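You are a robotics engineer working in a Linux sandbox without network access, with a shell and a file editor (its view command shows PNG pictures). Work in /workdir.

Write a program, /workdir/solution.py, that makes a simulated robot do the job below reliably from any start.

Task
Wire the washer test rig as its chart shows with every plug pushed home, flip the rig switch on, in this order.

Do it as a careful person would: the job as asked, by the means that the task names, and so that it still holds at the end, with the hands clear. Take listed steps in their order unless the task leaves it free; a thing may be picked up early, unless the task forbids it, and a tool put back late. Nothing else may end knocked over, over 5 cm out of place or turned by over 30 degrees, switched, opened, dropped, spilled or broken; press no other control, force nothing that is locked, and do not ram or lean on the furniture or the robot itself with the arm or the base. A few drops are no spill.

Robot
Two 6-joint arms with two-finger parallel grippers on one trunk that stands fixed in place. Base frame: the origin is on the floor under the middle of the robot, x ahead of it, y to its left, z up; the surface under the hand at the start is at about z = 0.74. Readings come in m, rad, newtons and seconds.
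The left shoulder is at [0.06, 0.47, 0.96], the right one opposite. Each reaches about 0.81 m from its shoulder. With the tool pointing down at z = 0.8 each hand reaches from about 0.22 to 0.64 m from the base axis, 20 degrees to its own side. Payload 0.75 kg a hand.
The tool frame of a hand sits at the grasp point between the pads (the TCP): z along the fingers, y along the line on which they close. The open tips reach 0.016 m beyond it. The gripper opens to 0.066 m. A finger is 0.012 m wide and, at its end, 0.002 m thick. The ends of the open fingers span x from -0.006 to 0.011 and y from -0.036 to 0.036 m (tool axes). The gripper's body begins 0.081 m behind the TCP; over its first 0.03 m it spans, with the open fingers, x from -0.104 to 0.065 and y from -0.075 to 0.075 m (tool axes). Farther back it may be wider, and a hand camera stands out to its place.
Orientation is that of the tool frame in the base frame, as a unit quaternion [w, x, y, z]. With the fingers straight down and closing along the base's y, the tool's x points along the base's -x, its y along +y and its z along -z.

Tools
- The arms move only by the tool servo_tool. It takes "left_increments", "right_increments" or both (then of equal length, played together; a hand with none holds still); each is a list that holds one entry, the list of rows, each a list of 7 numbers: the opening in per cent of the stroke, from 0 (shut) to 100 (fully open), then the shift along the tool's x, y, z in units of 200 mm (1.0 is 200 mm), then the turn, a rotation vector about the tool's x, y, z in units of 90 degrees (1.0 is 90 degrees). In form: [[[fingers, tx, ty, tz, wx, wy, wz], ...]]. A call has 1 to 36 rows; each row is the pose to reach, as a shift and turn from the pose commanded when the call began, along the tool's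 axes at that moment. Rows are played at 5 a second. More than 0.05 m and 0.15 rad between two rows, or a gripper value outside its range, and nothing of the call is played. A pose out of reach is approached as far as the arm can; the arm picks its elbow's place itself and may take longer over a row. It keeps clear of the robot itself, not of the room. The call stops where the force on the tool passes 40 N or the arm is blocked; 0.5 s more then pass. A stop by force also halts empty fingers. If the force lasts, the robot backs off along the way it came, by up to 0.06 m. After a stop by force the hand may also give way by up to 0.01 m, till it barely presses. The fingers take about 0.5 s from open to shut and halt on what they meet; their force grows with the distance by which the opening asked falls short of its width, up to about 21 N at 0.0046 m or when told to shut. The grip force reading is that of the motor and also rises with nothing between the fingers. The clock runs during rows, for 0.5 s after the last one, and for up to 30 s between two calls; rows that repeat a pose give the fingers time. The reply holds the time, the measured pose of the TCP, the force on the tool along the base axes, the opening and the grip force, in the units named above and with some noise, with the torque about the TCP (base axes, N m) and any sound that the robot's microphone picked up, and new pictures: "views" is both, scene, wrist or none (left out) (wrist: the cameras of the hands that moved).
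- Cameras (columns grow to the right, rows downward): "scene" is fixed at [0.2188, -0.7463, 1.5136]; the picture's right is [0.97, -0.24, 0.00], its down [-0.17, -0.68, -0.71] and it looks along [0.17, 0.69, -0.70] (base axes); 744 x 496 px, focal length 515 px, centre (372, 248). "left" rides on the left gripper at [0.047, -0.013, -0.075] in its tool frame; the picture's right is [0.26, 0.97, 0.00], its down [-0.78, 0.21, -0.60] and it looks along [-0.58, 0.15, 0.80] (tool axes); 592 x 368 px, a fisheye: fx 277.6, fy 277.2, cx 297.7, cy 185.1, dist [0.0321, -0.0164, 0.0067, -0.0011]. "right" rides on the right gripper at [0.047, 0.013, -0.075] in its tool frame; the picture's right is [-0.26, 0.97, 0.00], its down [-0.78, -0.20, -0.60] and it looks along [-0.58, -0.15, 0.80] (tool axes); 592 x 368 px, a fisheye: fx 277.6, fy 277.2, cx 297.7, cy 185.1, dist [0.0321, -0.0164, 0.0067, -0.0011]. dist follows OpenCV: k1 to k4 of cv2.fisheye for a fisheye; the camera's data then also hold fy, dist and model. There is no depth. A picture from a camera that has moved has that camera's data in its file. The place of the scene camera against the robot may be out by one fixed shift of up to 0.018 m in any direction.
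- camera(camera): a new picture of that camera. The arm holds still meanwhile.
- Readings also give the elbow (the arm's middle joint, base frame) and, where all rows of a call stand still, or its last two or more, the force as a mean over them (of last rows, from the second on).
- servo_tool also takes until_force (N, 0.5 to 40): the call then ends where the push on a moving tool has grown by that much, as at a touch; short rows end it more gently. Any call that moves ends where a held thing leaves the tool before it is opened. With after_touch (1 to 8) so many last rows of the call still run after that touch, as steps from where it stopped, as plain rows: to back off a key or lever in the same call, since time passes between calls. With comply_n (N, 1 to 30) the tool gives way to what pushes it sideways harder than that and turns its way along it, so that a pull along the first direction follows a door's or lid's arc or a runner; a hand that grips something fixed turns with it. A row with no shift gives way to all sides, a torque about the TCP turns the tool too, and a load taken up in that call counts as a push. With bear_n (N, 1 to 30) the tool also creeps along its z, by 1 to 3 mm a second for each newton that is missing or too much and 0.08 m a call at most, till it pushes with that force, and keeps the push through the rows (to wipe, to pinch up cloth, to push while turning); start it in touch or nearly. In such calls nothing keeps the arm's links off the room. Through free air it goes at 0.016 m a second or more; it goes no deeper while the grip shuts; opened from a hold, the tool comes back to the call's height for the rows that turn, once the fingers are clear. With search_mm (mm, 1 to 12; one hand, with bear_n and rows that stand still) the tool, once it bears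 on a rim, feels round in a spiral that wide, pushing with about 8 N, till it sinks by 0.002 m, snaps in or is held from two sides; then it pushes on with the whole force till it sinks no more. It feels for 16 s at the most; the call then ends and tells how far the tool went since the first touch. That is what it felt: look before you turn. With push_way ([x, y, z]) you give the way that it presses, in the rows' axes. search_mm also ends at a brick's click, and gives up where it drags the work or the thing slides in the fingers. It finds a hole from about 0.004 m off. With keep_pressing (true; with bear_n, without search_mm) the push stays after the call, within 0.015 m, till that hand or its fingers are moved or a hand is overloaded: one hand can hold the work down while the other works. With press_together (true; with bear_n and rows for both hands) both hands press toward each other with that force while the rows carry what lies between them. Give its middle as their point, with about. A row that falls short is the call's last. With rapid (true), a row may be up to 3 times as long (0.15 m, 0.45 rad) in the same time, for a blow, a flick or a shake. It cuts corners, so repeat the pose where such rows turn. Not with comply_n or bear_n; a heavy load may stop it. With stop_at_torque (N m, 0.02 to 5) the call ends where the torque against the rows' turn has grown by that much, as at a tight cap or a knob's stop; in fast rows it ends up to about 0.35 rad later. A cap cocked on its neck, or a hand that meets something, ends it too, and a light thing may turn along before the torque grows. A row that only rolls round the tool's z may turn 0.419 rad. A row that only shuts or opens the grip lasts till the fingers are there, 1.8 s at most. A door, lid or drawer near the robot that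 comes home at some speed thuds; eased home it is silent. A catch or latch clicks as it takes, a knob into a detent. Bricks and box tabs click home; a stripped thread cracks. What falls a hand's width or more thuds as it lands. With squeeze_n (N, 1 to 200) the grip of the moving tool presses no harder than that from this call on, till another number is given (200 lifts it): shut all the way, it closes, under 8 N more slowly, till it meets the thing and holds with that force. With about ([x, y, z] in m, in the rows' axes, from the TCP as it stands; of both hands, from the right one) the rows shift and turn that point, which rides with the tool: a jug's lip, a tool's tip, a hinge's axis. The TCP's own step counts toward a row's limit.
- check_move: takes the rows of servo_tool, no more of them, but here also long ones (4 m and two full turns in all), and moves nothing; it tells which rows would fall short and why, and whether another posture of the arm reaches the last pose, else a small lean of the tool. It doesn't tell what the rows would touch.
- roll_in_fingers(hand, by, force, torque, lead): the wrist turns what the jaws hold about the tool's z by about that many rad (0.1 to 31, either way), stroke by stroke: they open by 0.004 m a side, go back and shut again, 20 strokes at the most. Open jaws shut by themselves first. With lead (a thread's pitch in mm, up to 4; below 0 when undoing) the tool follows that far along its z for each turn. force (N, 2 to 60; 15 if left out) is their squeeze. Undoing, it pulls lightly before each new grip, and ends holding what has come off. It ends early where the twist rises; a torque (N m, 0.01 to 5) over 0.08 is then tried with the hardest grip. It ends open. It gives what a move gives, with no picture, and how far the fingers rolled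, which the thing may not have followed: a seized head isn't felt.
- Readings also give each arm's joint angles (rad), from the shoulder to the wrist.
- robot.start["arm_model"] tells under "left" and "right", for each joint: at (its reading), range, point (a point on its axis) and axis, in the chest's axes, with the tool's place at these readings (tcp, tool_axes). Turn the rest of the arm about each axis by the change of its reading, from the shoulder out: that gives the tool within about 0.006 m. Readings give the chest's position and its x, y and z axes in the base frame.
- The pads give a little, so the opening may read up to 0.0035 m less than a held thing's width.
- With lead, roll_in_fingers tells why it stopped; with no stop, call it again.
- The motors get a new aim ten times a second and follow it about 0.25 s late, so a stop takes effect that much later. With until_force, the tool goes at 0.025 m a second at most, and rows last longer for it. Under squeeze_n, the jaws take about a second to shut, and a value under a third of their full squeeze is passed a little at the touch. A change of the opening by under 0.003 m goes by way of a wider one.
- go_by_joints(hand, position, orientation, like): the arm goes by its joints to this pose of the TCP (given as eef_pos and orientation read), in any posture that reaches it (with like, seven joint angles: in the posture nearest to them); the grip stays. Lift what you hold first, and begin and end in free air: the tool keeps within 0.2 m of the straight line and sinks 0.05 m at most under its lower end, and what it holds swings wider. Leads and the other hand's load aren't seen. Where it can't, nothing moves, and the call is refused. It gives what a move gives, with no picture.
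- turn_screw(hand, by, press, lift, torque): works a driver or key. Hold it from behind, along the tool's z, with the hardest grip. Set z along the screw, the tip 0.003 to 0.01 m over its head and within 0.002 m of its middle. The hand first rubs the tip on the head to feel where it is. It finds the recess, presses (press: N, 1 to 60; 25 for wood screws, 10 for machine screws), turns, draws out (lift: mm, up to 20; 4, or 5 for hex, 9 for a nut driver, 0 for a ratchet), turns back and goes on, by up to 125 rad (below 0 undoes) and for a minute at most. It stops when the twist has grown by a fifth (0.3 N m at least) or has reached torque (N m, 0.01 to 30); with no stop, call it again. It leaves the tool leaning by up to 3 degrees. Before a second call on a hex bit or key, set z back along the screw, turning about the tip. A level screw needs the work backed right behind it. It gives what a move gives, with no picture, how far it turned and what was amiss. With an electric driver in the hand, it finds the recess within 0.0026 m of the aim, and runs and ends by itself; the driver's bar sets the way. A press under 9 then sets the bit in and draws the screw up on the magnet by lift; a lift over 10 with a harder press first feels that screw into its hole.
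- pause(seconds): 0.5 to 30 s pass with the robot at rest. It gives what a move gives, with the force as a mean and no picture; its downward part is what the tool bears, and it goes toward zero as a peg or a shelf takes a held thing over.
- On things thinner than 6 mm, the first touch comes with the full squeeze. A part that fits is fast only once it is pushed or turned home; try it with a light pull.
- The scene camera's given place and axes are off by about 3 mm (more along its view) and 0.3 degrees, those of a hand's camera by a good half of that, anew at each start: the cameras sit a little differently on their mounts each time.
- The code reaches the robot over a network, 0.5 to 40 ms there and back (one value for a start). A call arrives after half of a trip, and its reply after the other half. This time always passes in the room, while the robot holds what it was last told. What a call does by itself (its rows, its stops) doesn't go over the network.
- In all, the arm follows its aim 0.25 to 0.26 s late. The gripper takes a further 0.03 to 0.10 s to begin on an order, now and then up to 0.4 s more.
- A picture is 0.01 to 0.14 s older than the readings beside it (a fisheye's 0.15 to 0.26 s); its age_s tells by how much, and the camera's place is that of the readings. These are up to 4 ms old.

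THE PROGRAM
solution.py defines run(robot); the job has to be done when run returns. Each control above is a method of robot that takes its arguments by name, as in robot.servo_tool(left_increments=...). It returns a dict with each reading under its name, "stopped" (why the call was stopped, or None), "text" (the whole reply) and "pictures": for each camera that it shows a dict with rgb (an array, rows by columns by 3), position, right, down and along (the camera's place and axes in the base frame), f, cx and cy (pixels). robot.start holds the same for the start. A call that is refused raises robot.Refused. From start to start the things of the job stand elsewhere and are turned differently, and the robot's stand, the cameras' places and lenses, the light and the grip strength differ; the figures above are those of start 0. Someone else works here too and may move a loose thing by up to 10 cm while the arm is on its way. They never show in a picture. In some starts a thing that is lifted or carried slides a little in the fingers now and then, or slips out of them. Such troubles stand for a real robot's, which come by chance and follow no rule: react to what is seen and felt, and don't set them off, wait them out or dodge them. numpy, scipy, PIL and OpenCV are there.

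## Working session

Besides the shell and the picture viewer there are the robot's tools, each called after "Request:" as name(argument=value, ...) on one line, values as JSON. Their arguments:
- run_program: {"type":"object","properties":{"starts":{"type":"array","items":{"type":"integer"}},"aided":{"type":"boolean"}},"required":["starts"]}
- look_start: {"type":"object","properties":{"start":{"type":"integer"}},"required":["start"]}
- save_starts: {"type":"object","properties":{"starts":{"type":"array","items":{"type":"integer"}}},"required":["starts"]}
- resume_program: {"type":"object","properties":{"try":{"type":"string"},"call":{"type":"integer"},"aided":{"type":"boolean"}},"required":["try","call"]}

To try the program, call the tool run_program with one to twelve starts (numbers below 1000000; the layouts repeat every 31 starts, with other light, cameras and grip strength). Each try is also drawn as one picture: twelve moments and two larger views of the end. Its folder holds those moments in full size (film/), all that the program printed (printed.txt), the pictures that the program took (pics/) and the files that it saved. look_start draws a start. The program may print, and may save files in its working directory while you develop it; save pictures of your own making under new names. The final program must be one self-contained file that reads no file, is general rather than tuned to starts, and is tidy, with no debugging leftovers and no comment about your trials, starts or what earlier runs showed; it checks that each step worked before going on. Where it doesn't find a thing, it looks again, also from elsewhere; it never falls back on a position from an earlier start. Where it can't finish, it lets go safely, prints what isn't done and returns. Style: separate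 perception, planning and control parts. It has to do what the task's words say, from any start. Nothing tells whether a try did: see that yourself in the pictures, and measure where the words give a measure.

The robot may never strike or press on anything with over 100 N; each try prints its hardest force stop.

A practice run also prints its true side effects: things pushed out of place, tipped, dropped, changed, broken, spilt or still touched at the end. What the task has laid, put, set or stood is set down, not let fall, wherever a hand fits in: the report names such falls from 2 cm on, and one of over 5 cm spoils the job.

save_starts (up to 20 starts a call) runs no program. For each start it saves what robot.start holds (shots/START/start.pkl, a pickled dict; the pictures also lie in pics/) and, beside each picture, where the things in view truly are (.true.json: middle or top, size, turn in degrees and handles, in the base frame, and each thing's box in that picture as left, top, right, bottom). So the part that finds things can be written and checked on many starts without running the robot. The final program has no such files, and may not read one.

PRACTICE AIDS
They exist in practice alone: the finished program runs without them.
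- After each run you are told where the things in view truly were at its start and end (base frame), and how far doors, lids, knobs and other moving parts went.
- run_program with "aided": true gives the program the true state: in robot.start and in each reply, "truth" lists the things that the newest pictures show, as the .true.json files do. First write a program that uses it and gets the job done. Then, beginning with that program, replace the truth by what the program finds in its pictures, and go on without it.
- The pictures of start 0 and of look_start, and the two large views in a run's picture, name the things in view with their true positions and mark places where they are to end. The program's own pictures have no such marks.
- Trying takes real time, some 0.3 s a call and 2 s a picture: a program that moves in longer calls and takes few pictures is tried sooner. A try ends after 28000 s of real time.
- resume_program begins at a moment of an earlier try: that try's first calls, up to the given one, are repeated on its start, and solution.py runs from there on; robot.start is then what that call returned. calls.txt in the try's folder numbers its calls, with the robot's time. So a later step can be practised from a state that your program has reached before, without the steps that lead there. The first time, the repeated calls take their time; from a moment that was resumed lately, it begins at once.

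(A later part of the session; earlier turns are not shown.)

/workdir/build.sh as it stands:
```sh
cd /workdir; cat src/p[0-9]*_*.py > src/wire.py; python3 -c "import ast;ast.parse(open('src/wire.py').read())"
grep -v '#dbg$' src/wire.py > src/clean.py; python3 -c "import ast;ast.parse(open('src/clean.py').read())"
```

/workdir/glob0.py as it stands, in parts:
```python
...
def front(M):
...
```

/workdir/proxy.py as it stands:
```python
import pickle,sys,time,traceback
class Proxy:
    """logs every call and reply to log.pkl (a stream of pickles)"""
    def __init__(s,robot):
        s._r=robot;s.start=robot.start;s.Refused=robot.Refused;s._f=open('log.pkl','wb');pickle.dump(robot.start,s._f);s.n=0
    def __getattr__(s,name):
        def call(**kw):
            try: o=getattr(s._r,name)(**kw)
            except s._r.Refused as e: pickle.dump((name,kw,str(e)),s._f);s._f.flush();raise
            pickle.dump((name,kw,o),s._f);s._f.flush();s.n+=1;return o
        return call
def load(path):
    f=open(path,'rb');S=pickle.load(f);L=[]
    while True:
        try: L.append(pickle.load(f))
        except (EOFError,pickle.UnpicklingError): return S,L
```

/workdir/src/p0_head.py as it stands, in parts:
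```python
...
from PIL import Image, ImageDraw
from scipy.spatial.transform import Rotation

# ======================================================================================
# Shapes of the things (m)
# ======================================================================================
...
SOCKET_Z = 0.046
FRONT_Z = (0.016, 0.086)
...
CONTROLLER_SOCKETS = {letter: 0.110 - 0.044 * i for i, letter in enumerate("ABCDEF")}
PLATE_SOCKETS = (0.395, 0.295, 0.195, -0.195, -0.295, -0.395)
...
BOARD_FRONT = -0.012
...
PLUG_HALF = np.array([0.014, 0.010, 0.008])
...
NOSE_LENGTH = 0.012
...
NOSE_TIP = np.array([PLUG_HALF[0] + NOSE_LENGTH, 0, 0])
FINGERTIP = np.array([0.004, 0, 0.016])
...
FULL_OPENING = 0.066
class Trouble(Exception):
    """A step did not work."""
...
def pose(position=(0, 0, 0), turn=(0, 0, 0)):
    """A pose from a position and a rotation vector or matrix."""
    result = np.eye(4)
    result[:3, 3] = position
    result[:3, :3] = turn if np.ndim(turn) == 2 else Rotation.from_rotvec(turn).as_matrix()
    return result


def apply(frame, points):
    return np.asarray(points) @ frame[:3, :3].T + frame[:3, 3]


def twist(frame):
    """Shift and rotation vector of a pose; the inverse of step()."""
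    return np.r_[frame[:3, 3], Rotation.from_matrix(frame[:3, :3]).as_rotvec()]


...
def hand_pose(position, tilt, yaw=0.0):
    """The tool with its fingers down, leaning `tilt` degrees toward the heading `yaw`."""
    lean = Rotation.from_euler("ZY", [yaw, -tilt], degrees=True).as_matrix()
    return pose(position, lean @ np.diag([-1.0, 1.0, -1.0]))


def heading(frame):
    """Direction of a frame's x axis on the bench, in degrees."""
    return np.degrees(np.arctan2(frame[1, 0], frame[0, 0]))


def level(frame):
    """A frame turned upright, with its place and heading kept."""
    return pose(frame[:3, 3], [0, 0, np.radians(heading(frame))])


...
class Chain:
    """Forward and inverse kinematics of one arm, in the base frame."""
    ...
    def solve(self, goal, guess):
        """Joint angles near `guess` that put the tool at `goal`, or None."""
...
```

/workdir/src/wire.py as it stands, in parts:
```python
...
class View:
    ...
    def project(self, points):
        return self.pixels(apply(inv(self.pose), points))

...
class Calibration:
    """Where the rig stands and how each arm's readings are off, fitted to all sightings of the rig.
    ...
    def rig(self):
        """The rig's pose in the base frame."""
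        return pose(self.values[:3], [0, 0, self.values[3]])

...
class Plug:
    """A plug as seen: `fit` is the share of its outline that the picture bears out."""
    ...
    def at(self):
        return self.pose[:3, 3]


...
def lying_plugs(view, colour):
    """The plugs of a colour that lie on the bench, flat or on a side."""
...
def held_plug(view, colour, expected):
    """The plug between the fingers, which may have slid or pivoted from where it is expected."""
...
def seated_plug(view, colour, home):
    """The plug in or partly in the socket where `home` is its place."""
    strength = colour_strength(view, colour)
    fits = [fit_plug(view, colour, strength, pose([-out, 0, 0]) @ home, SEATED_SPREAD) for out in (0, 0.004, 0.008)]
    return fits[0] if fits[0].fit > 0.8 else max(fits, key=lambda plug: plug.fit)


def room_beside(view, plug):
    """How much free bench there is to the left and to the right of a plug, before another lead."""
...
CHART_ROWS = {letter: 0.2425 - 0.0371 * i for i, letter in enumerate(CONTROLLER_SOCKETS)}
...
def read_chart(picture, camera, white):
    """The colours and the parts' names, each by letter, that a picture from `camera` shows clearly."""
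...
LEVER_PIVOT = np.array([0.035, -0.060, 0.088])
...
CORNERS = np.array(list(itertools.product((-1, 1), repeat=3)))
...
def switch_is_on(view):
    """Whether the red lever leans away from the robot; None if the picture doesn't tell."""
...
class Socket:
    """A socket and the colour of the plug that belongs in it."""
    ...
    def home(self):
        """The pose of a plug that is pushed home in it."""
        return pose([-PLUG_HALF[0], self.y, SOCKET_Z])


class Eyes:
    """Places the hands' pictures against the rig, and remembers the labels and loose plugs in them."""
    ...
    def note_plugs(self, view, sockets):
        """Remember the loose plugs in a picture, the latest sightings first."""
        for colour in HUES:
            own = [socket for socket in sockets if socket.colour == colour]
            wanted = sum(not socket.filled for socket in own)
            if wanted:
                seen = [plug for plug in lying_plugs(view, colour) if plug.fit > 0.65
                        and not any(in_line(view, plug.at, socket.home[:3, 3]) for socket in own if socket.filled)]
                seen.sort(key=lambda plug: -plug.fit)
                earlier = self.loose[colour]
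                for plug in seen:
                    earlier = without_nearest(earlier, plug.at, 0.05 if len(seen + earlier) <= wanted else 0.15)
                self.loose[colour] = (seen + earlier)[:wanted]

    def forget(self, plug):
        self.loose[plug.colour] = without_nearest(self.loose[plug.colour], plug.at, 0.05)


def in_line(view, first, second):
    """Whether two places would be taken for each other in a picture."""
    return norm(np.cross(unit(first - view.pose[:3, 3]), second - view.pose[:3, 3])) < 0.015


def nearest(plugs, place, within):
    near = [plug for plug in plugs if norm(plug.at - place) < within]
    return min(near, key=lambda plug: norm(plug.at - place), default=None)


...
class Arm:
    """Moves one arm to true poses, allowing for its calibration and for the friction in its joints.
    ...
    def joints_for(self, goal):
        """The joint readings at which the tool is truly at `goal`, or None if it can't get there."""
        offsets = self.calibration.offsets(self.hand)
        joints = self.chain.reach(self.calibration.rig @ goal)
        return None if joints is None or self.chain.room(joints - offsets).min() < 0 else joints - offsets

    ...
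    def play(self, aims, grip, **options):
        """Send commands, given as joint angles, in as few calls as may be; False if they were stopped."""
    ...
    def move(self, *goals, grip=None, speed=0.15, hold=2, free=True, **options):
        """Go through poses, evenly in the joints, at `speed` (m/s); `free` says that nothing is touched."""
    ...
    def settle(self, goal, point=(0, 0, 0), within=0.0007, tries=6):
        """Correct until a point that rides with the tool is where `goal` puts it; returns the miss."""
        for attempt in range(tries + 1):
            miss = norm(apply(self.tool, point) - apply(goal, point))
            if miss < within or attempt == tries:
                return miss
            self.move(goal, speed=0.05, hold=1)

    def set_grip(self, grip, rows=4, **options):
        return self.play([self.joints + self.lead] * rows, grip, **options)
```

```bash
cd /workdir; cat > src/p5_plan.py <<'E'
# ======================================================================================
# Planning
# ======================================================================================
# Solids as (lower corner, upper corner): the bench, the rig's board, its boxes and the parts on it.
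FIXED_SOLIDS = np.array([
    [(-1, -1, -1), (1, 1, -0.006)],
    [(BOARD_FRONT, -0.45, 0), (0.14, 0.45, FRONT_Z[0])],
    [(0, -0.44, 0), (0.14, 0.44, FRONT_Z[1])],
    [(0.02, -0.44, 0), (0.14, 0.44, 0.125)],
])
CARRY_Z = 0.056
CARRY_X = -0.10
HOVER = 0.04
STAND_OFF = 0.012
RELEASE_OPENING = 0.031


def hand_points(opening):
    """Points on the outside of the hand, in the tool's frame."""
    depth = np.linspace(0, 0.066, 12)
    points = [np.c_[edge + slope * depth, side * (opening / 2 + thickness * (0.002 + 0.38 * depth)), FINGERTIP[2] - depth]
              for edge, slope in ((-0.002, -0.39), (0.008, 0.27)) for side in (-1, 1) for thickness in (0, 1)]
    for x, half_width, z in ((-0.04, 0.075, -0.075), (0.025, 0.075, -0.075), (0.065, 0.025, -0.072),
                             (-0.10, 0.035, -0.095), (-0.122, 0.035, -0.12)):
        points.append(np.array([[x, y, z] for y in np.linspace(-half_width, half_width, 5)]))
    return np.concatenate(points)


def solids_of(sockets):
    """All that the hand must not touch: the fixed solids and the plugs that are in."""
    plugs = [[(-0.04, socket.y - PLUG_HALF[1], SOCKET_Z - PLUG_HALF[2]), (0, socket.y + PLUG_HALF[1], SOCKET_Z + PLUG_HALF[2])]
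             for socket in sockets if socket.filled]
    return np.concatenate([FIXED_SOLIDS, np.reshape(plugs, (-1, 2, 3))])


def clearance(tool, opening, solids):
    """The least distance between the hand and the solids; below zero if it is in one."""
    points = apply(tool, hand_points(opening))[:, None]
    return np.maximum(solids[:, 0] - points, points - solids[:, 1]).max(-1).min()


def strain(arm, tool):
    """How near a pose takes the arm to the ends of its reach or to a straight wrist; inf if too near."""
    joints = arm.joints_for(tool)
    if joints is None:
        return np.inf
    room = np.r_[arm.chain.room(joints)[[1, 2, 3, 5]], joints[4]]
    spare = (room - [0.025, 0.35, 0.9, 0.15, 0.18]) / [0.25, 0.4, 0.8, 0.3, 0.25]
    return np.inf if spare.min() < 0 else 3 * (np.maximum(1 - spare, 0) ** 2).sum()


def pose_cost(arm, tool, opening, solids):
    """How bad it is to work at a pose; inf if it can't be done."""
    gap = clearance(tool, opening, solids)
    return np.inf if gap < 0.001 else strain(arm, tool) + max(0.005 - gap, 0) / 0.002


def grasp_pose(tilt, setback, swivel=0):
    """The tool in the frame of a level plug: its fingertips low on the body and short of the front."""
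    lean = np.radians(tilt)
    tips = [0.006 * np.tan(lean) - 0.001 - setback, 0, 0.005 * abs(np.sin(lean)) - 0.0055]
    return hand_pose(tips, tilt, swivel) @ pose(-FINGERTIP)


@dataclass
class Plan:
    """Which arm takes a plug how, and the plug's goal.

    The hand comes `swivel` degrees askew, and the closing fingers turn the plug into line.
    """
    cost: float
    arm: "Arm"
    tilt: float
    setback: float
    swivel: float
    goal: np.ndarray

    def tool_at(self, plug):
        return level(plug.pose) @ grasp_pose(self.tilt, self.setback, self.swivel)


def plan_move(arms, plug, goal, solids, tilts=(15, 20, 25, 30, 35, 40, 45)):
    """The easiest way to take a plug and bring it to `goal`, or None."""
    best = Plan(np.inf, None, 0, 0, 0, goal)
    for arm, tilt, setback in itertools.product(arms, tilts, (0, 0.004)):
        cost = abs(tilt - 24) / 20 + 100 * setback
        if cost < best.cost:
            cost += 1.5 * pose_cost(arm, goal @ grasp_pose(tilt, setback), RELEASE_OPENING, solids)
        for swivel in (0, -12, 12, -24, 24):
            plan = Plan(cost + (swivel / 16) ** 2, arm, tilt, setback, swivel, goal)
            if plan.cost < best.cost:
                plan.cost += pose_cost(arm, plan.tool_at(plug), RELEASE_OPENING, solids)
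                best = min(best, plan, key=lambda option: option.cost)
    return best if best.arm else None


def plan_relay(arms, plug, socket, solids, others):
    """A move to a free place on the bench from which the plug is easier to plug in, or None."""
    places = []
    turned = heading(plug.pose)
    for x, y, yaw in itertools.product((-0.11, -0.15), np.linspace(plug.at[1], socket.y, 5), {0, 0.35 * turned}):
        place = Plug(plug.colour, pose([x, y, PLUG_HALF[2]], [0, 0, np.radians(yaw)]), 1, 0)
        onward = plan_move(arms, place, socket.home, solids, (20, 30, 40))
        if onward and not nearest(others, place.at, 0.035):
            places.append((onward.cost + 5 * norm(place.at - plug.at), place.pose))
    options = []
    for cost, place in sorted(places, key=lambda entry: entry[0]):
        if plan := plan_move(arms, plug, place, solids, (-10, 0, 10, 25, 40)):
            plan.cost += cost
            options.append(plan)
        if len(options) == 4:
            break
    return min(options, key=lambda plan: plan.cost, default=None)


def carry_path(start, goal):
    """A plug's way from where it lies to just before its goal: low, but over the plugs that are in."""
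    if abs(start[1, 3] - goal[1, 3]) < 0.02 or goal[2, 3] < SOCKET_Z:
        return [pose([min(-0.07 - start[0, 3], 0), 0, CARRY_Z - start[2, 3]]) @ start]
    return [pose([min(CARRY_X - start[0, 3], 0), 0, CARRY_Z - start[2, 3]]) @ start,
            pose([CARRY_X - goal[0, 3], 0, CARRY_Z - goal[2, 3]]) @ goal]


def vantage(arms, place, away, yaw=0.0):
    """An arm and a pose from which `place` shows between the open fingers, `away` beyond them."""
    options = []
    for arm, tilt in itertools.product(arms, (0, 12, 24, 36, 48)):
        tool = hand_pose(place, tilt, yaw) @ pose([0.25 * away - 0.005, 0, -away])
        options.append((pose_cost(arm, tool, FULL_OPENING, FIXED_SOLIDS) + abs(tilt - 12) / 25, arm, tool))
    cost, arm, tool = min(options, key=lambda option: option[0])
    if cost == np.inf:
        raise Trouble("no hand can look there")
    return arm, tool


def pair_up(sockets, loose):
    """Give the known loose plugs their sockets, such that the two ends of a lead don't cross."""
    pairs = []
    for colour, plugs in loose.items():
        empty = [socket for socket in sockets if socket.colour == colour and not socket.filled]
        pairs += min((list(zip(plugs, order)) for order in itertools.permutations(empty)),
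                     key=lambda choice: sum((plug.at[1] - socket.y) ** 2 for plug, socket in choice))
    return pairs


def overhang(socket, sockets, plug):
    """How much the cable of a plug in `socket` would be in the way of picking up `plug`, 0 to 1."""
    other = next(other for other in sockets if other.colour == socket.colour and other is not socket)
    out = np.linspace(0, 0.16, 17)
    arch = np.c_[-out, socket.y + np.sign(other.y - socket.y) * 4 * np.maximum(out - 0.07, 0) ** 2]
    return (np.clip(1.6 - norm(arch - plug.at[:2], axis=1) / 0.025, 0, 1) * (1 - 4 * out)).max()


def next_pair(pairs, sockets):
    """The plug to do next: one whose cable will hinder the rest least, and which drags its lead least."""
    def cost(pair):
        plug, socket = pair
        rest = [other for other in pairs if other is not pair]
        hindrance = sum(overhang(socket, sockets, other) - overhang(their, sockets, plug) for other, their in rest)
        drag = any(other.colour == plug.colour for other, _ in rest) * norm(plug.at[:2] - [-0.04, socket.y])
        return socket.tries + hindrance + 2 * drag

    return min(pairs, key=cost)


E
cat > src/p7_job.py <<'E'
# ======================================================================================
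# Control: the job
# ======================================================================================
TRAVEL_Z = 0.13
MAX_TRIES = 6
HELD_OPENINGS = (0.0165, 0.0215)


class Wirer:
    """Does the job step by step with both arms, one at a time."""

    def __init__(self, robot):
        self.calibration = Calibration({hand: Chain(robot.start, hand) for hand in ("left", "right")})
        self.arms = [Arm(robot, hand, self.calibration) for hand in self.calibration.chains]
        self.eyes = Eyes(self.calibration)
        self.unparked = list(self.arms)
        self.sockets = []
        self.switched_on = False

    # ---------------------------------------------------------------- getting about
    def from_base(self, tool):
        return inv(self.calibration.rig) @ tool

    def way_up(self, arm):
        """The poses that take the hand straight out of its work to the travelling height."""
        tool = arm.tool
        if tool[2, 3] > TRAVEL_Z - 0.02:
            return []
        rise = TRAVEL_Z - tool[2, 3]
        ways = [pose([0, 0, rise]) @ tool, tool @ pose([0, 0, -rise]), tool @ pose([0, 0, -rise / 2])]
        return [way for way in ways if strain(arm, way) < np.inf][:1]

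    def park(self, arm):
        arm.move(*self.way_up(arm), self.from_base(hand_pose([0.30, 0.45 * arm.side, 1.02], 5)), speed=0.2, hold=0)
        self.unparked = [other for other in self.unparked if other is not arm]

    def travel(self, arm, goal, grip=FULL_OPENING):
        """Bring a hand to a pose over the bench, with the other one out of the way, and look."""
        for other in self.unparked:
            if other is not arm:
                self.park(other)
        self.unparked = [arm]
        way = self.way_up(arm) if norm(arm.tool[:2, 3] - goal[:2, 3]) > 0.03 else []
        if not arm.move(*way, goal, grip=grip, speed=0.2, views="wrist"):
            arm.move(*self.way_up(arm), goal, speed=0.1, views="wrist")
        return self.look(arm)

    def look(self, arm):
        if arm.hand not in arm.reply["pictures"]:
            arm.set_grip(arm.grip, 1, views="wrist")
        view = self.eyes.place(arm.hand, arm.joints, arm.reply["pictures"][arm.hand])
        if view and not arm.holds_plug():
            self.eyes.note_plugs(view, self.sockets)
        return view

    def look_at(self, place, away, arms=None, yaw=0.0):
        return self.travel(*vantage(arms or self.arms, place, away, yaw))

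    # ---------------------------------------------------------------- survey
    def find_rig(self, arm):
        for x, y, z, tilt in ((0.36, 0.2, 0.96, 35), (0.34, 0.08, 0.98, 30), (0.34, 0.3, 0.94, 40), (0.3, 0.15, 1.0, 25)):
            if self.travel(arm, self.from_base(hand_pose([x, y * arm.side, z], tilt)), grip=0):
                return
        raise Trouble(f"the {arm.hand} hand's camera didn't find the rig")

    def look_near(self, arm, y, z, x, tilts, yaw=0.0):
        """Look from a place at the first of some tilts that is in reach; None if there is none."""
        tools = [tool for tilt in tilts if strain(arm, tool := hand_pose([x, y, z], tilt, yaw)) < np.inf]
        return self.travel(arm, tools[0]) if tools else None

    def sweep(self, arm, x=-0.17, z=0.17, spots=(0.08, 0.25, 0.42)):
        """Look over an arm's half of the bench."""
        for y in spots:
            self.look_near(arm, y * arm.side, z, x, (0, 10, 20, 30))

    def survey(self):
        """Find the rig with each hand, read its plates and the chart, and see where the plugs lie."""
        colours, names = {}, {}

        def read_from(arm, y, z):
            if min(len(set(colours.values())), len(set(names.values()))) == len(CHART_ROWS):
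                return
            if view := self.look_near(arm, y, z, -0.14, (30, 38), -8 * arm.side):
                found = read_chart(arm.reply["pictures"][arm.hand], self.calibration.rig @ view.pose, view.white)
                colours.update(found[0])
                names.update(found[1])
                log("chart", len(colours), len(names))  #dbg

        for arm in self.arms:
            self.find_rig(arm)
            self.look_near(arm, 0.03 * arm.side, 0.14, -0.15, (40, 30))
            read_from(arm, 0.02, 0.25)
            self.sweep(arm)
        for arm, y, z in itertools.product(self.arms, (0.08, -0.04, 0.14), (0.24, 0.30)):
            read_from(arm, y, z)
        for away, y in itertools.product((0.08, 0.05, 0.12), PLATE_SOCKETS):
            if y not in self.eyes.plates.values():
                self.look_at([0, y, SOCKET_Z + 0.02], away)
        if min(len(set(colours.values())), len(set(names.values())), len(self.eyes.plates)) < len(CHART_ROWS):
            raise Trouble("the chart or the plates could not be read")
        for letter, y in CONTROLLER_SOCKETS.items():
            self.sockets += [Socket(letter, y, colours[letter]),
                             Socket(names[letter], self.eyes.plates[names[letter]], colours[letter])]

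    def missing_colours(self):
        return [colour for colour, plugs in self.eyes.loose.items()
                if len(plugs) < sum(socket.colour == colour and not socket.filled for socket in self.sockets)]

    def search(self):
        """Look over the bench from one place after another until every loose plug is known."""
        for x, z, spots in ((-0.17, 0.17, (0.08, 0.25, 0.42)), (-0.11, 0.14, (0.0, 0.16, 0.33, 0.5)),
                            (-0.25, 0.16, (0.04, 0.2, 0.36, 0.52))):
            for arm, y in itertools.product(self.arms, spots):
                sides = {np.sign(sum(socket.y for socket in self.sockets if socket.colour == colour))
                         for colour in self.missing_colours()}
                if arm.side in sides or sides and y < 0.2:
                    self.sweep(arm, x, z, [y])

    # ---------------------------------------------------------------- one plug
    def find_again(self, view, plug, within):
        """The plug as this picture shows it."""
        found = nearest([seen for seen in lying_plugs(view, plug.colour)], plug.at, within)
        if found is None:
            self.eyes.forget(plug)
            raise Trouble(f"the {plug.colour} plug isn't where it was")
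        log("  seen", found.at * 1000, heading(found.pose), "fit", found.fit, "up", found.pose[2, 2], "marks", view.n)  #dbg
        snap(view, found.pose, "seen")  #dbg
        return found

    def plan(self, plug, socket):
        solids = solids_of(self.sockets)
        plan = plan_move(self.arms, plug, socket.home, solids)
        if plan is None or plan.cost > 7:
            others = [other for plugs in self.eyes.loose.values() for other in plugs if norm(other.at - plug.at) > 0.01]
            plan = plan_relay(self.arms, plug, socket, solids, others) or plan
        if plan is None:
            raise Trouble(f"no hand can take the {plug.colour} plug")
        log("  plan", plan.arm.hand, plan.cost, plan.tilt, plan.setback, plan.swivel, plan.goal[:3, 3])  #dbg
        return plan

    def pick(self, plug, plan):
        """Take a plug off the bench as planned; returns the tool's pose in the plug's frame."""
        arm = plan.arm
        view = self.travel(arm, plan.tool_at(plug) @ pose([0, 0, -HOVER]), grip=0.042)
        plug = self.find_again(view, plug, 0.025)
        left, right = np.clip((np.array(room_beside(view, plug)) - 0.002) / 2, 0.001, 0.006)
        opening = 2 * PLUG_HALF[1] + left + right + 0.01 * abs(np.sin(np.radians(plan.swivel)))
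        tool = plan.tool_at(plug) @ pose([0, (left - right) / 2, 0])
        if pose_cost(arm, tool, opening, solids_of(self.sockets)) == np.inf:
            raise Trouble(f"the {plug.colour} plug lies otherwise than it seemed")
        above = tool @ pose([0, 0, -0.018])
        arm.move(above, grip=opening, speed=0.08, hold=1)
        miss = arm.settle(above, FINGERTIP, 0.0015, 2)
        log("  above", miss * 1000, "room", left, right)  #dbg
        arm.move(tool @ pose([0, 0, -0.006]), speed=0.06, hold=1)
        miss = arm.settle(tool, FINGERTIP, 0.0015, 2)
        log("  down", (apply(arm.tool, FINGERTIP) - apply(tool, FINGERTIP)) * 1000, arm.force)  #dbg
        if miss > 0.005:
            arm.move(tool @ pose([0, 0, -HOVER]), speed=0.08)
            raise Trouble(f"the fingers didn't get down beside the {plug.colour} plug")
        arm.set_grip(0, 4)
        log("  shut", arm.opening)  #dbg
        if not arm.holds_plug():
            arm.set_grip(opening)
            arm.move(tool @ pose([0, 0, -HOVER]), speed=0.08)
            raise Trouble(f"the fingers didn't get hold of the {plug.colour} plug")
        self.eyes.forget(plug)
        grasp = inv(level(plug.pose) @ pose(turn=[0, 0, np.radians(plan.swivel)])) @ arm.tool
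        return pose([grasp[0, 3], 0, grasp[2, 3]], [0, np.arctan2(grasp[2, 0], -grasp[0, 0]), 0]) @ hand_pose([0, 0, 0], 0)

    def carry(self, arm, poses, **options):
        arm.move(*poses, speed=0.1, **options)
        if not arm.holds_plug():
            raise Trouble("the plug slipped out of the fingers")

    def measure_grasp(self, arm, colour, grasp):
        """The tool's pose in the frame of the held plug, as the camera shows it."""
        view = self.look(arm)
        plug = held_plug(view, colour, arm.tool @ inv(grasp))
        log("  held", plug.fit, twist(grasp @ inv(arm.tool) @ plug.pose) * 1000, "marks", view.n)  #dbg
        snap(view, plug.pose, "held")  #dbg
        return inv(plug.pose) @ arm.tool if plug.fit > 0.5 else grasp

    def let_go(self, arm):
        """Open the fingers, draw the hand back along them, and look."""
        arm.relax()
        arm.set_grip(RELEASE_OPENING, 3)
        arm.move(arm.tool @ pose([0, 0, -HOVER - 0.005]), speed=0.08, views="wrist")
        return self.look(arm)

    def lay_down(self, arm, tool, grasp):
        """Set the held plug on the bench, with the tool turned as at `tool` and at its place."""
        body = np.r_[CORNERS * (PLUG_HALF - 0.001), [NOSE_TIP - [0, 0, 0.004]]]
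        lowest = min(apply(tool @ inv(grasp), body)[:, 2].min(), apply(tool, hand_points(0))[:, 2].min())
        tool = pose([0, 0, 0.002 - lowest]) @ tool
        self.carry(arm, [pose([0, 0, CARRY_Z - PLUG_HALF[2]]) @ tool, pose([0, 0, 0.008]) @ tool])
        arm.move(tool, speed=0.04, free=False)
        self.let_go(arm)

    def enter(self, arm, aim, grasp):
        """Feed the nose in as if the socket were where `aim` puts the plug; True if it went in."""
        def tool_at(depth):
            return pose([depth - NOSE_LENGTH, 0, 0]) @ aim @ grasp

        nose = apply(inv(grasp), NOSE_TIP)
        arm.move(tool_at(-0.006), speed=0.05, hold=1)
        for depth in (-0.004, -0.003, -0.0025, -0.002, -0.002):
            arm.move(tool_at(depth), speed=0.05, hold=1)
            miss = apply(arm.tool, nose) - apply(tool_at(depth), nose)
            log("   near", (apply(arm.tool, nose) - [0, *aim[1:3, 3]]) * 1000)  #dbg
            if abs(miss[1]) < 0.0006 and abs(miss[2]) < 0.0009:
                break
        for depth in (0, 0.002, 0.004, 0.006):
            moved = arm.move(tool_at(depth), speed=0.02, hold=1, free=False)
            reached = apply(arm.tool, nose)[0]
            log("   feed", (apply(arm.tool, nose) - [0, *aim[1:3, 3]]) * 1000, arm.force)  #dbg
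            if reached > 0.0025 or not moved or reached < depth - 0.0045:
                break
        return reached > 0.002 and arm.holds_plug()

    def push_home(self, arm, grasp):
        """Push a plug that is in its socket's mouth until it snaps; True if it did."""
        nose = apply(inv(grasp), NOSE_TIP)
        stops = 0
        for _ in range(20):
            moved = arm.shove(self.calibration.rig[:3, 0] * 0.002)
            depth = apply(arm.tool, nose)[0]
            log("   push", apply(arm.tool, nose) * 1000, arm.force, moved, arm.heard("snap"))  #dbg
            if arm.heard("snap"):
                return True
            stops += not moved
            if stops == 2 or depth > NOSE_LENGTH + 0.004 or not arm.holds_plug():
                break
        return False

    def insert(self, arm, socket, grasp):
        """Bring the held plug to its socket and push it home; returns with the plug still held."""
        before = pose([-NOSE_LENGTH - STAND_OFF, 0, 0]) @ socket.home
        path = carry_path(arm.tool @ inv(grasp), socket.home)
        path = [way @ grasp for way in path if strain(arm, way @ grasp) < np.inf]
        self.carry(arm, [pose([0, 0, 0.015]) @ arm.tool, *path, pose([-0.008, 0, 0.002]) @ before @ grasp, before @ grasp],
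                   views="wrist")
        for y, z in ((0, 0), (0, 0), (0.0015, 0), (-0.0015, 0), (0, 0.002), (0, -0.002)):
            grasp = self.measure_grasp(arm, socket.colour, grasp)
            if pose_cost(arm, socket.home @ grasp, 0.02, solids_of(self.sockets)) == np.inf:
                break
            if self.enter(arm, pose([0, y, z]) @ socket.home, grasp):
                return grasp, self.push_home(arm, grasp)
            self.carry(arm, [before @ grasp], views="wrist")
        return grasp, None

    def check_seated(self, view, socket):
        """How far the plug stands out of its socket, or None if none is seen there."""
        plug = seated_plug(view, socket.colour, socket.home)
        log("  seated", socket.name, plug.fit, twist(inv(socket.home) @ plug.pose) * 1000)  #dbg
        snap(view, plug.pose, "in " + socket.name)  #dbg
        return socket.home[0, 3] - plug.at[0] if plug.fit > 0.5 else None

    def wire(self, plug, socket):
        """One try at bringing a plug into its socket, or at least to a better place on the bench."""
        log("wire", plug.colour, socket.name, plug.at * 1000, heading(plug.pose))  #dbg
        plug = self.find_again(self.look_at(plug.at, 0.11), plug, 0.12)
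        plan = self.plan(plug, socket)
        grasp = self.pick(plug, plan)
        arm, picked_at = plan.arm, plan.arm.tool
        if plan.goal[2, 3] < SOCKET_Z:
            self.carry(arm, [pose([0, 0, CARRY_Z - PLUG_HALF[2]]) @ picked_at])
            self.lay_down(arm, plan.goal @ grasp, grasp)
            return
        grasp, snapped = self.insert(arm, socket, grasp)
        if snapped is None:
            self.carry(arm, [pose([CARRY_X - socket.home[0, 3], 0, CARRY_Z - SOCKET_Z]) @ socket.home @ grasp])
            self.lay_down(arm, picked_at, grasp)
            raise Trouble(f"the {plug.colour} plug didn't go into {socket.name}")
        socket.filled = True
        socket.filled = self.check_seated(self.let_go(arm), socket) is not None or snapped

    def wire_all(self):
        while empty := [socket for socket in self.sockets if not socket.filled and socket.tries < MAX_TRIES]:
            if self.missing_colours():
                self.search()
            pairs = [pair for pair in pair_up(self.sockets, self.eyes.loose) if pair[1] in empty]
            if not pairs:
                return
            plug, socket = next_pair(pairs, self.sockets)
            socket.tries += 1
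            try:
                self.wire(plug, socket)
            except Trouble as trouble:
                print(f"Trying again: {trouble}.")
                log("TROUBLE", trouble)  #dbg

    # ---------------------------------------------------------------- the switch
    def flip_switch(self):
        """Push the lever over with the shut fingertips, a little farther at each try."""
        options = []
        for arm, tilt in itertools.product(self.arms, (20, 25, 30, 35, 40, 45)):
            tips = LEVER_PIVOT + [0, 0, 0.007 + 0.005 * np.sin(np.radians(tilt))]
            tool = hand_pose(tips, tilt) @ pose(-FINGERTIP)
            options.append((strain(arm, tool) + abs(tilt - 25) / 20, arm, tool))
        _, arm, tool = min(options, key=lambda option: option[0])
        watch = pose([-0.03, 0, 0.045]) @ tool
        for end in (-0.002, 0, 0.002, None):
            view = self.travel(arm, watch)
            snap(view, pose(LEVER_PIVOT), "switch")  #dbg
            self.switched_on = switch_is_on(view)
            if self.switched_on or end is None:
                return
            arm.move(pose([-0.03, 0, 0.01]) @ tool, grip=0, speed=0.08)
            arm.settle(pose([-0.024, 0, 0]) @ tool, FINGERTIP, 0.001, 3)
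            for x in np.linspace(-0.016, end, 5):
                moved = arm.move(pose([x, 0, 0]) @ tool, speed=0.03, hold=1, free=False)
                log("   flip", apply(arm.tool, FINGERTIP) * 1000, arm.force, [l for l in arm.reply["text"].split("\n") if "heard" in l])  #dbg
                if not moved:
                    break
            arm.move(pose([-0.02, 0, 0.003]) @ tool, watch, speed=0.08)


def run(robot):
    robot = Proxy(robot)  #dbg
    wirer = Wirer(robot)
    try:
        wirer.survey()
        wirer.wire_all()
        if all(socket.filled for socket in wirer.sockets):
            wirer.flip_switch()
    except Trouble as trouble:
        print(f"Stopped: {trouble}.")
    for arm in wirer.unparked:
        wirer.park(arm)
    print([socket.name for socket in wirer.sockets if not socket.filled], wirer.switched_on)
E
python3 - <<'E'
s=open('/workdir/src/p6_arm.py').read()
s=s.rstrip('\n')+'''

    def shove(self, shift):
        """Advance the command by a shift in the base frame, whether or not the tool follows."""
        aim = self.joints + self.lead
        further = self.chain.solve(pose(shift) @ self.chain.tool(aim), aim)
        return further is not None and self.play([(aim + further) / 2] + [further] * 2, self.grip)

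    def relax(self):
        """Stop pressing on whatever is touched."""
        self.play([self.joints + self.lead / 2, self.joints, self.joints], self.grip)

    def holds_plug(self):
        return self.grip == 0 and HELD_OPENINGS[0] < self.opening < HELD_OPENINGS[1]

    def heard(self, sound):
        return any(line.startswith("heard") and sound in line for line in self.reply["text"].splitlines())


'''
open('/workdir/src/p6_arm.py','w').write(s)
s=open('/workdir/src/p0_head.py').read()
s=s.replace("from scipy.spatial.transform import Rotation\n","from scipy.spatial.transform import Rotation\nimport sys; sys.path.insert(0, '/workdir')  #dbg\nfrom devtools import log, snap, Proxy  #dbg\n")
open('/workdir/src/p0_head.py','w').write(s)
s=open('/workdir/src/p7_job.py').read()
s=s.replace("view and not arm.holds_plug()","view and not arm.holds_plug()")
open('/workdir/src/p7_job.py','w').write(s)
E
cat > devtools.py <<'E'
import pickle,time,os,sys,numpy as np,cv2
np.set_printoptions(suppress=True,linewidth=200,precision=1)
N=[0,0.];T0=time.time();IMS=[]
def log(*a):
    with open('log.txt','a') as f:
        print('%4d %4.0f %4.0f'%(N[0],N[1],time.time()-T0),*[('%.3f'%x if abs(x)<1 else '%.1f'%x) if isinstance(x,float) else x for x in a],file=f)
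def _apply(T,P): return np.asarray(P)@T[:3,:3].T+T[:3,3]
def snap(v,P,tag,size=150,span=.04):
    u=v.project(P[:3,3]);r=span/np.linalg.norm(P[:3,3]-v.pose[:3,3])*v.focal[0];s=size/2/r
    A=np.array([[-s,0,size/2+s*u[0]],[0,-s,size/2+s*u[1]]])
    im=cv2.warpAffine(np.clip(255*(v.rgb[...,::-1]/255.)**.7,0,255).astype(np.uint8),A,(size,size),flags=cv2.INTER_CUBIC)
    X=np.array([[x,y,z] for x in (-.0133,.0133) for y in (-.0093,.0093) for z in (-.0073,.0073)]+[[.026,y,.004] for y in (-.006,.006)])
    if tag!='switch':
        for a in (v.project(_apply(P,X))@A[:,:2].T+A[:,2]).round().astype(int): cv2.circle(im,tuple(a),1,(255,255,255),-1)
    cv2.putText(im,f'{N[0]} {tag}',(2,12),0,.4,(0,255,255),1,cv2.LINE_AA);IMS.append(im)
    L=IMS+[IMS[0]*0]*(-len(IMS)%12)
    cv2.imwrite('crops.jpg',np.vstack([np.hstack(L[i:i+12]) for i in range(0,len(L),12)]),[1,90])
class Proxy:
    def __init__(s,robot):
        s._r=robot;s.start=robot.start;s.Refused=robot.Refused;s._f=open('log.pkl','wb');pickle.dump(robot.start,s._f)
    def __getattr__(s,name):
        def call(**kw):
            try: o=getattr(s._r,name)(**kw)
            except s._r.Refused as e: log('REFUSED',e);raise
            pickle.dump((name,kw,o),s._f);s._f.flush();N[0]+=1;N[1]=o.get('t',N[1])
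            if o.get('stopped'): log('STOPPED',o['stopped'][:150])
            for l in o['text'].split('\n'):
                if not l.startswith(('left','right','t:','chest','stop','heard: snap','picture')) and l.strip(): log('TEXT',l[:200])
            return o
        return call
E
sh build.sh; cp src/wire.py solution.py; df -h . | tail -1; du -sh runs
```

```text
/dev/vda        252G  2.3G   79G   3% /
501M	runs
```

```bash
cd /workdir; python3 - <<'E'
s=open('/workdir/src/p4_chart.py').read()
s=s.replace('''            own = [socket for socket in sockets if socket.colour == colour]
            wanted = sum(not socket.filled for socket in own)
            if wanted:
                seen = [plug for plug in lying_plugs(view, colour) if plug.fit > 0.65
                        and not any(in_line(view, plug.at, socket.home[:3, 3]) for socket in own if socket.filled)]
''','''            filled = [socket for socket in sockets if socket.colour == colour and socket.filled]
            if wanted := 2 - len(filled):
                seen = [plug for plug in lying_plugs(view, colour) if plug.fit > 0.65
                        and not any(in_line(view, plug.at, socket.home[:3, 3]) for socket in filled)]
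''')
open('/workdir/src/p4_chart.py','w').write(s)
E
sh build.sh; cp src/wire.py solution.py; cat > t5.py <<'E'
import sys;sys.path.insert(0,'src')
from wire import *
import pickle,time,json,glob
rg=pickle.load(open('rigs0.pkl','rb'))
print(rg[0,'left'])
CH=dict(A=('BLUE',.395),B=('RED',.195),C=('PURPLE',-.395),D=('GREEN',.295),E=('ORANGE',-.295),F=('YELLOW',-.195))
for i in range(31):
    class R: start=pickle.load(open(f'shots/{i}/start.pkl','rb'))
    W=Wirer(R);x0,y0=(rg[i,'left'][0]+rg[i,'right'][0])[:2]/2;W.calibration.values[:2]=x0,y0
    for l,(c,y) in CH.items(): W.sockets+=[Socket(l,CONTROLLER_SOCKETS[l],c),Socket(c[0].lower(),y,c)]
    for f in glob.glob(f'shots/{i}/pics/*.true.json'):
        for t in json.load(open(f))['things']:
            if t['name'].endswith('plug'):
                c=t['name'].split()[0].upper();p=Plug(c,pose([t['centre'][0]-x0,t['centre'][1]-y0,.008],[0,0,np.radians(t['yaw']+90)]),1,0)
                if not nearest(W.eyes.loose[c],p.at,.01): W.eyes.loose[c].append(p)
    out='';t=time.time()
    while pairs:=pair_up(W.sockets,W.eyes.loose):
        p,s=next_pair(pairs,W.sockets);pl=plan_move(W.arms,p,s.home,solids_of(W.sockets))
        out+=f' {s.name}:'+('NONE' if pl is None else f'{pl.arm.hand[0]}{pl.tilt}'+('b' if pl.setback else '')+(f'/{pl.swivel}' if pl.swivel else '')+(f'({pl.cost:.0f})' if pl.cost>1.5 else ''))
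        if pl is None:
            r=plan_relay(W.arms,p,s,solids_of(W.sockets),[]);out+='' if r is None else f'>{r.arm.hand[0]}{r.cost:.0f}'
        s.filled=True;W.eyes.forget(p)
    print(i,'%.2f %.2f'%(x0,y0),out,'%.0fs'%(time.time()-t))
E
python3 t5.py
```

```text
(array([ 0.5, -0. ,  0.7]), np.float64(-0.021713423305518197), np.int64(14))
0 0.54 -0.01  E:r25 D:r45b/12(5) g:l25/12 A:l25 B:l25 r:l25 b:l15b y:r20/-12 o:r15b F:r25 1s
1 0.54 -0.00  g:l15b D:l45b(5) E:r25 B:l25 r:l15b F:r25 y:r15b o:r15b/-12(2) b:l15b A:l25 1s
2 0.53 0.04  D:l35 g:l15b(2) A:l25 B:l25 y:r15b r:l15b F:r25 b:l15b(3) o:r15b E:r30 1s
3 0.49 -0.06  D:r25 g:l15b/12(2) A:l25 B:l25 r:l25 E:r25 b:l15b/12(3) y:r25/-12 o:r15b(3) F:r25 1s
4 0.54 0.04  E:r35 g:l15b/12(4) D:l35 A:l25 B:l15b r:l15b b:l15b y:r20 o:r25/-12 F:r25 1s
5 0.49 0.05  D:l25 g:l15b/12(2) E:r25 B:l25 r:l25/12(3) y:r25 o:r15b/-12(2) F:r25 b:l15b/-24(5) A:l25 1s
6 0.54 0.05  E:r35 r:l20 F:r25 B:l25 g:l15b/12(3) o:r25/-12 y:r25 D:l30 A:l25 b:l20/24(5) 1s
7 0.48 -0.05  D:r25 g:l25/12 y:r15b/-12(2) E:r25 o:r15b/-12(4) F:r25 b:l15b/12(2) A:l25 B:l25 r:l20/12 1s
8 0.49 -0.05  D:r25 r:l20/12 g:l25/12 B:l25 E:r25 o:r15b(3) b:l15b(2) A:l25 F:r25 y:r25 1s
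9 0.54 -0.09  E:r25 D:r25 g:l25 F:r20 o:r15b(3) y:r15b B:r40/12(2) r:l25 b:l20/12 A:l45b/-12(4) 1s
10 0.53 -0.10  D:r25 g:l25 A:l40/-12(2) B:l45b(6) r:l20 y:r25/-12(2) F:r25 b:l25/12 o:r15b E:r20 2s
11 0.49 -0.04  E:r25 r:l25 B:l25 y:r25/-12(2) o:r15b(2) F:r25 g:l25/12 D:r25 b:l20/12(2) A:l25/-12 1s
12 0.55 0.10  D:l25 r:l15b(2) g:l15b B:l25/12 y:r25 F:r40(2) E:l30 o:r20 b:l15b/-12(4) A:l25 1s
13 0.54 0.04  B:l25 r:l15b y:r25 F:r25 A:l25 b:l20/24(6) o:r15b(2) E:r30 D:l35 g:l25/24(3) 1s
14 0.48 -0.06  g:l15b(3) D:r25/12(2) E:r25 y:r25/-12 o:r20/-12(3) F:r25 b:l15b/12(3) A:l25 B:l30/-12 r:l25 1s
15 0.54 -0.05  D:r25 g:l25/12 B:l35/12(2) r:l15b F:r15b y:r15b A:l25 b:l25/12(2) E:r25 o:r15b(2) 1s
16 0.54 0.04  D:l35 g:l15b/12(2) B:l25 r:l25/12 E:r35 o:r15b F:r25 y:r25 b:l15b(2) A:l25 1s
17 0.53 -0.01  r:l20 B:l25 g:l25/12 E:r25 y:r15b(2) o:r15b F:r25 A:l25 D:r40/12(2) b:l15b/12(3) 1s
18 0.50 -0.14  F:r25 y:r20/-12 E:r25 D:r25 o:r15b(2) g:l25/12 A:r25 r:l25 B:r35/12(2) b:l25/12(2) 1s
19 0.54 -0.06  g:l15b/12(2) A:l25/-12 D:r25/12 b:l25 B:l40/-12(3) r:l25 y:r25 F:r25 E:r25 o:r15b(3) 1s
20 0.54 0.05  E:r40 F:r25 r:l20 g:l15b D:l35/12 B:l25 y:r15b o:r25/-12 A:l25 b:l15b/12(3) 1s
21 0.54 -0.01  D:r40/24(5) g:l15b E:r25 o:r15b/-12(2) A:l25 B:l25 r:l25/12 b:l20/12(3) F:r25 y:r25/-12 1s
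22 0.55 -0.03  r:l20 E:r25 B:l35 F:r25 A:l25 g:l25/12 o:r15b y:r20/-12 D:r25 b:l25/12(2) 1s
23 0.55 0.10  D:l25 E:l35 r:l15b g:l15b(2) A:l25 B:l15b o:r20 b:l15b F:r40(2) y:r25 1s
24 0.50 -0.04  E:r25 D:r25 B:l20 F:r25/-12 g:l25 y:r15b(3) r:l15b o:r20/-12(3) b:l15b(2) A:l25 1s
25 0.48 -0.05  y:r15b(2) r:l25 B:l25 g:l25/12 E:r25 o:r20/-24(5) F:r20 D:r25 b:l15b/12(2) A:l25 1s
26 0.54 0.10  E:l30 g:l15b/-12(4) D:l25 A:l25 B:l15b(2) r:l25/-12 b:l15b(2) o:r20 F:r40(2) y:r25 1s
27 0.49 -0.05  D:r25 g:l25/12(2) B:l20 r:l15b F:r25 y:r25/-12(2) E:r25 o:r20/-24(5) A:l25 b:l20/12(3) 1s
28 0.49 0.01  r:l25/12 B:l25 A:l25 E:r25 F:r25 y:r20/-12(2) o:r25/-24(3) b:l15b/12(4) D:r25 g:l20/12(3) 1s
29 0.49 -0.05  D:r25 F:r25 g:l25 B:l25 r:l20 y:r25/-12(2) o:r15b(2) E:r20 b:l15b/12(3) A:l25 1s
30 0.49 -0.05  D:r25 r:l15b g:l25/12 E:r25 B:l25 o:r15b/-12(3) b:l15b(2) A:l25 F:r25 y:r25/-12 1s
```

Request:
run_program(starts=[3])

```text
start 3: the program ran to its end; ended at 576 s after 368 calls; force stops 2, the hardest at 40 N; side effects: none; picture: runs/011_start3/film.png
truly, at the start (base frame, m): blue lead middle [0.269, 0.199, 0.743]; blue plug middle [0.403, 0.004, 0.748], turned -88.0 degrees; blue plug middle [0.392, 0.403, 0.748], turned -88.0 degrees; green lead middle [0.283, 0.201, 0.743]; green plug middle [0.361, 0.044, 0.748], turned -96.0 degrees; green plug middle [0.398, 0.332, 0.748], turned -97.0 degrees; red lead middle [0.304, 0.177, 0.743]; red plug middle [0.399, 0.116, 0.748], turned -70.0 degrees; red plug middle [0.339, 0.285, 0.748], turned -70.0 degrees; yellow lead middle [0.321, -0.273, 0.743]; yellow plug middle [0.406, -0.198, 0.748], turned -101.0 degrees; yellow plug middle [0.372, -0.374, 0.748], turned -101.0 degrees; orange lead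 middle [0.298, -0.309, 0.743]; orange plug middle [0.373, -0.151, 0.748], turned -81.0 degrees; orange plug middle [0.418, -0.438, 0.748], turned -81.0 degrees; purple lead middle [0.256, -0.292, 0.743]
truly, at the end (base frame, m): blue lead middle [0.362, 0.141, 0.753]; blue plug middle [0.445, 0.02, 0.748], turned -109.0 degrees; blue plug middle [0.475, 0.345, 0.785], turned -90.0 degrees; green lead middle [0.389, 0.085, 0.764]; green plug middle [0.476, -0.072, 0.786], turned -89.0 degrees; green plug middle [0.476, 0.245, 0.786], turned -90.0 degrees; red lead middle [0.4, 0.08, 0.766]; red plug middle [0.476, 0.016, 0.786], turned -90.0 degrees; red plug middle [0.476, 0.145, 0.785], turned -90.0 degrees; yellow lead middle [0.396, -0.2, 0.764]; yellow plug middle [0.476, -0.159, 0.785], turned -90.0 degrees; yellow plug middle [0.476, -0.244, 0.785], turned -90.0 degrees; orange lead middle [0.379, -0.24, 0.759]; orange plug middle [0.476, -0.116, 0.785], turned -90.0 degrees; orange plug middle [0.476, -0.345, 0.786], turned -90.0 degrees; purple lead middle [0.352, -0.241, 0.753]
Trying again: the fingers didn't get down beside the GREEN plug.
   switch 0.0 0.0 0 315
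   switch 0.0 1.0 2 314
[] True
```

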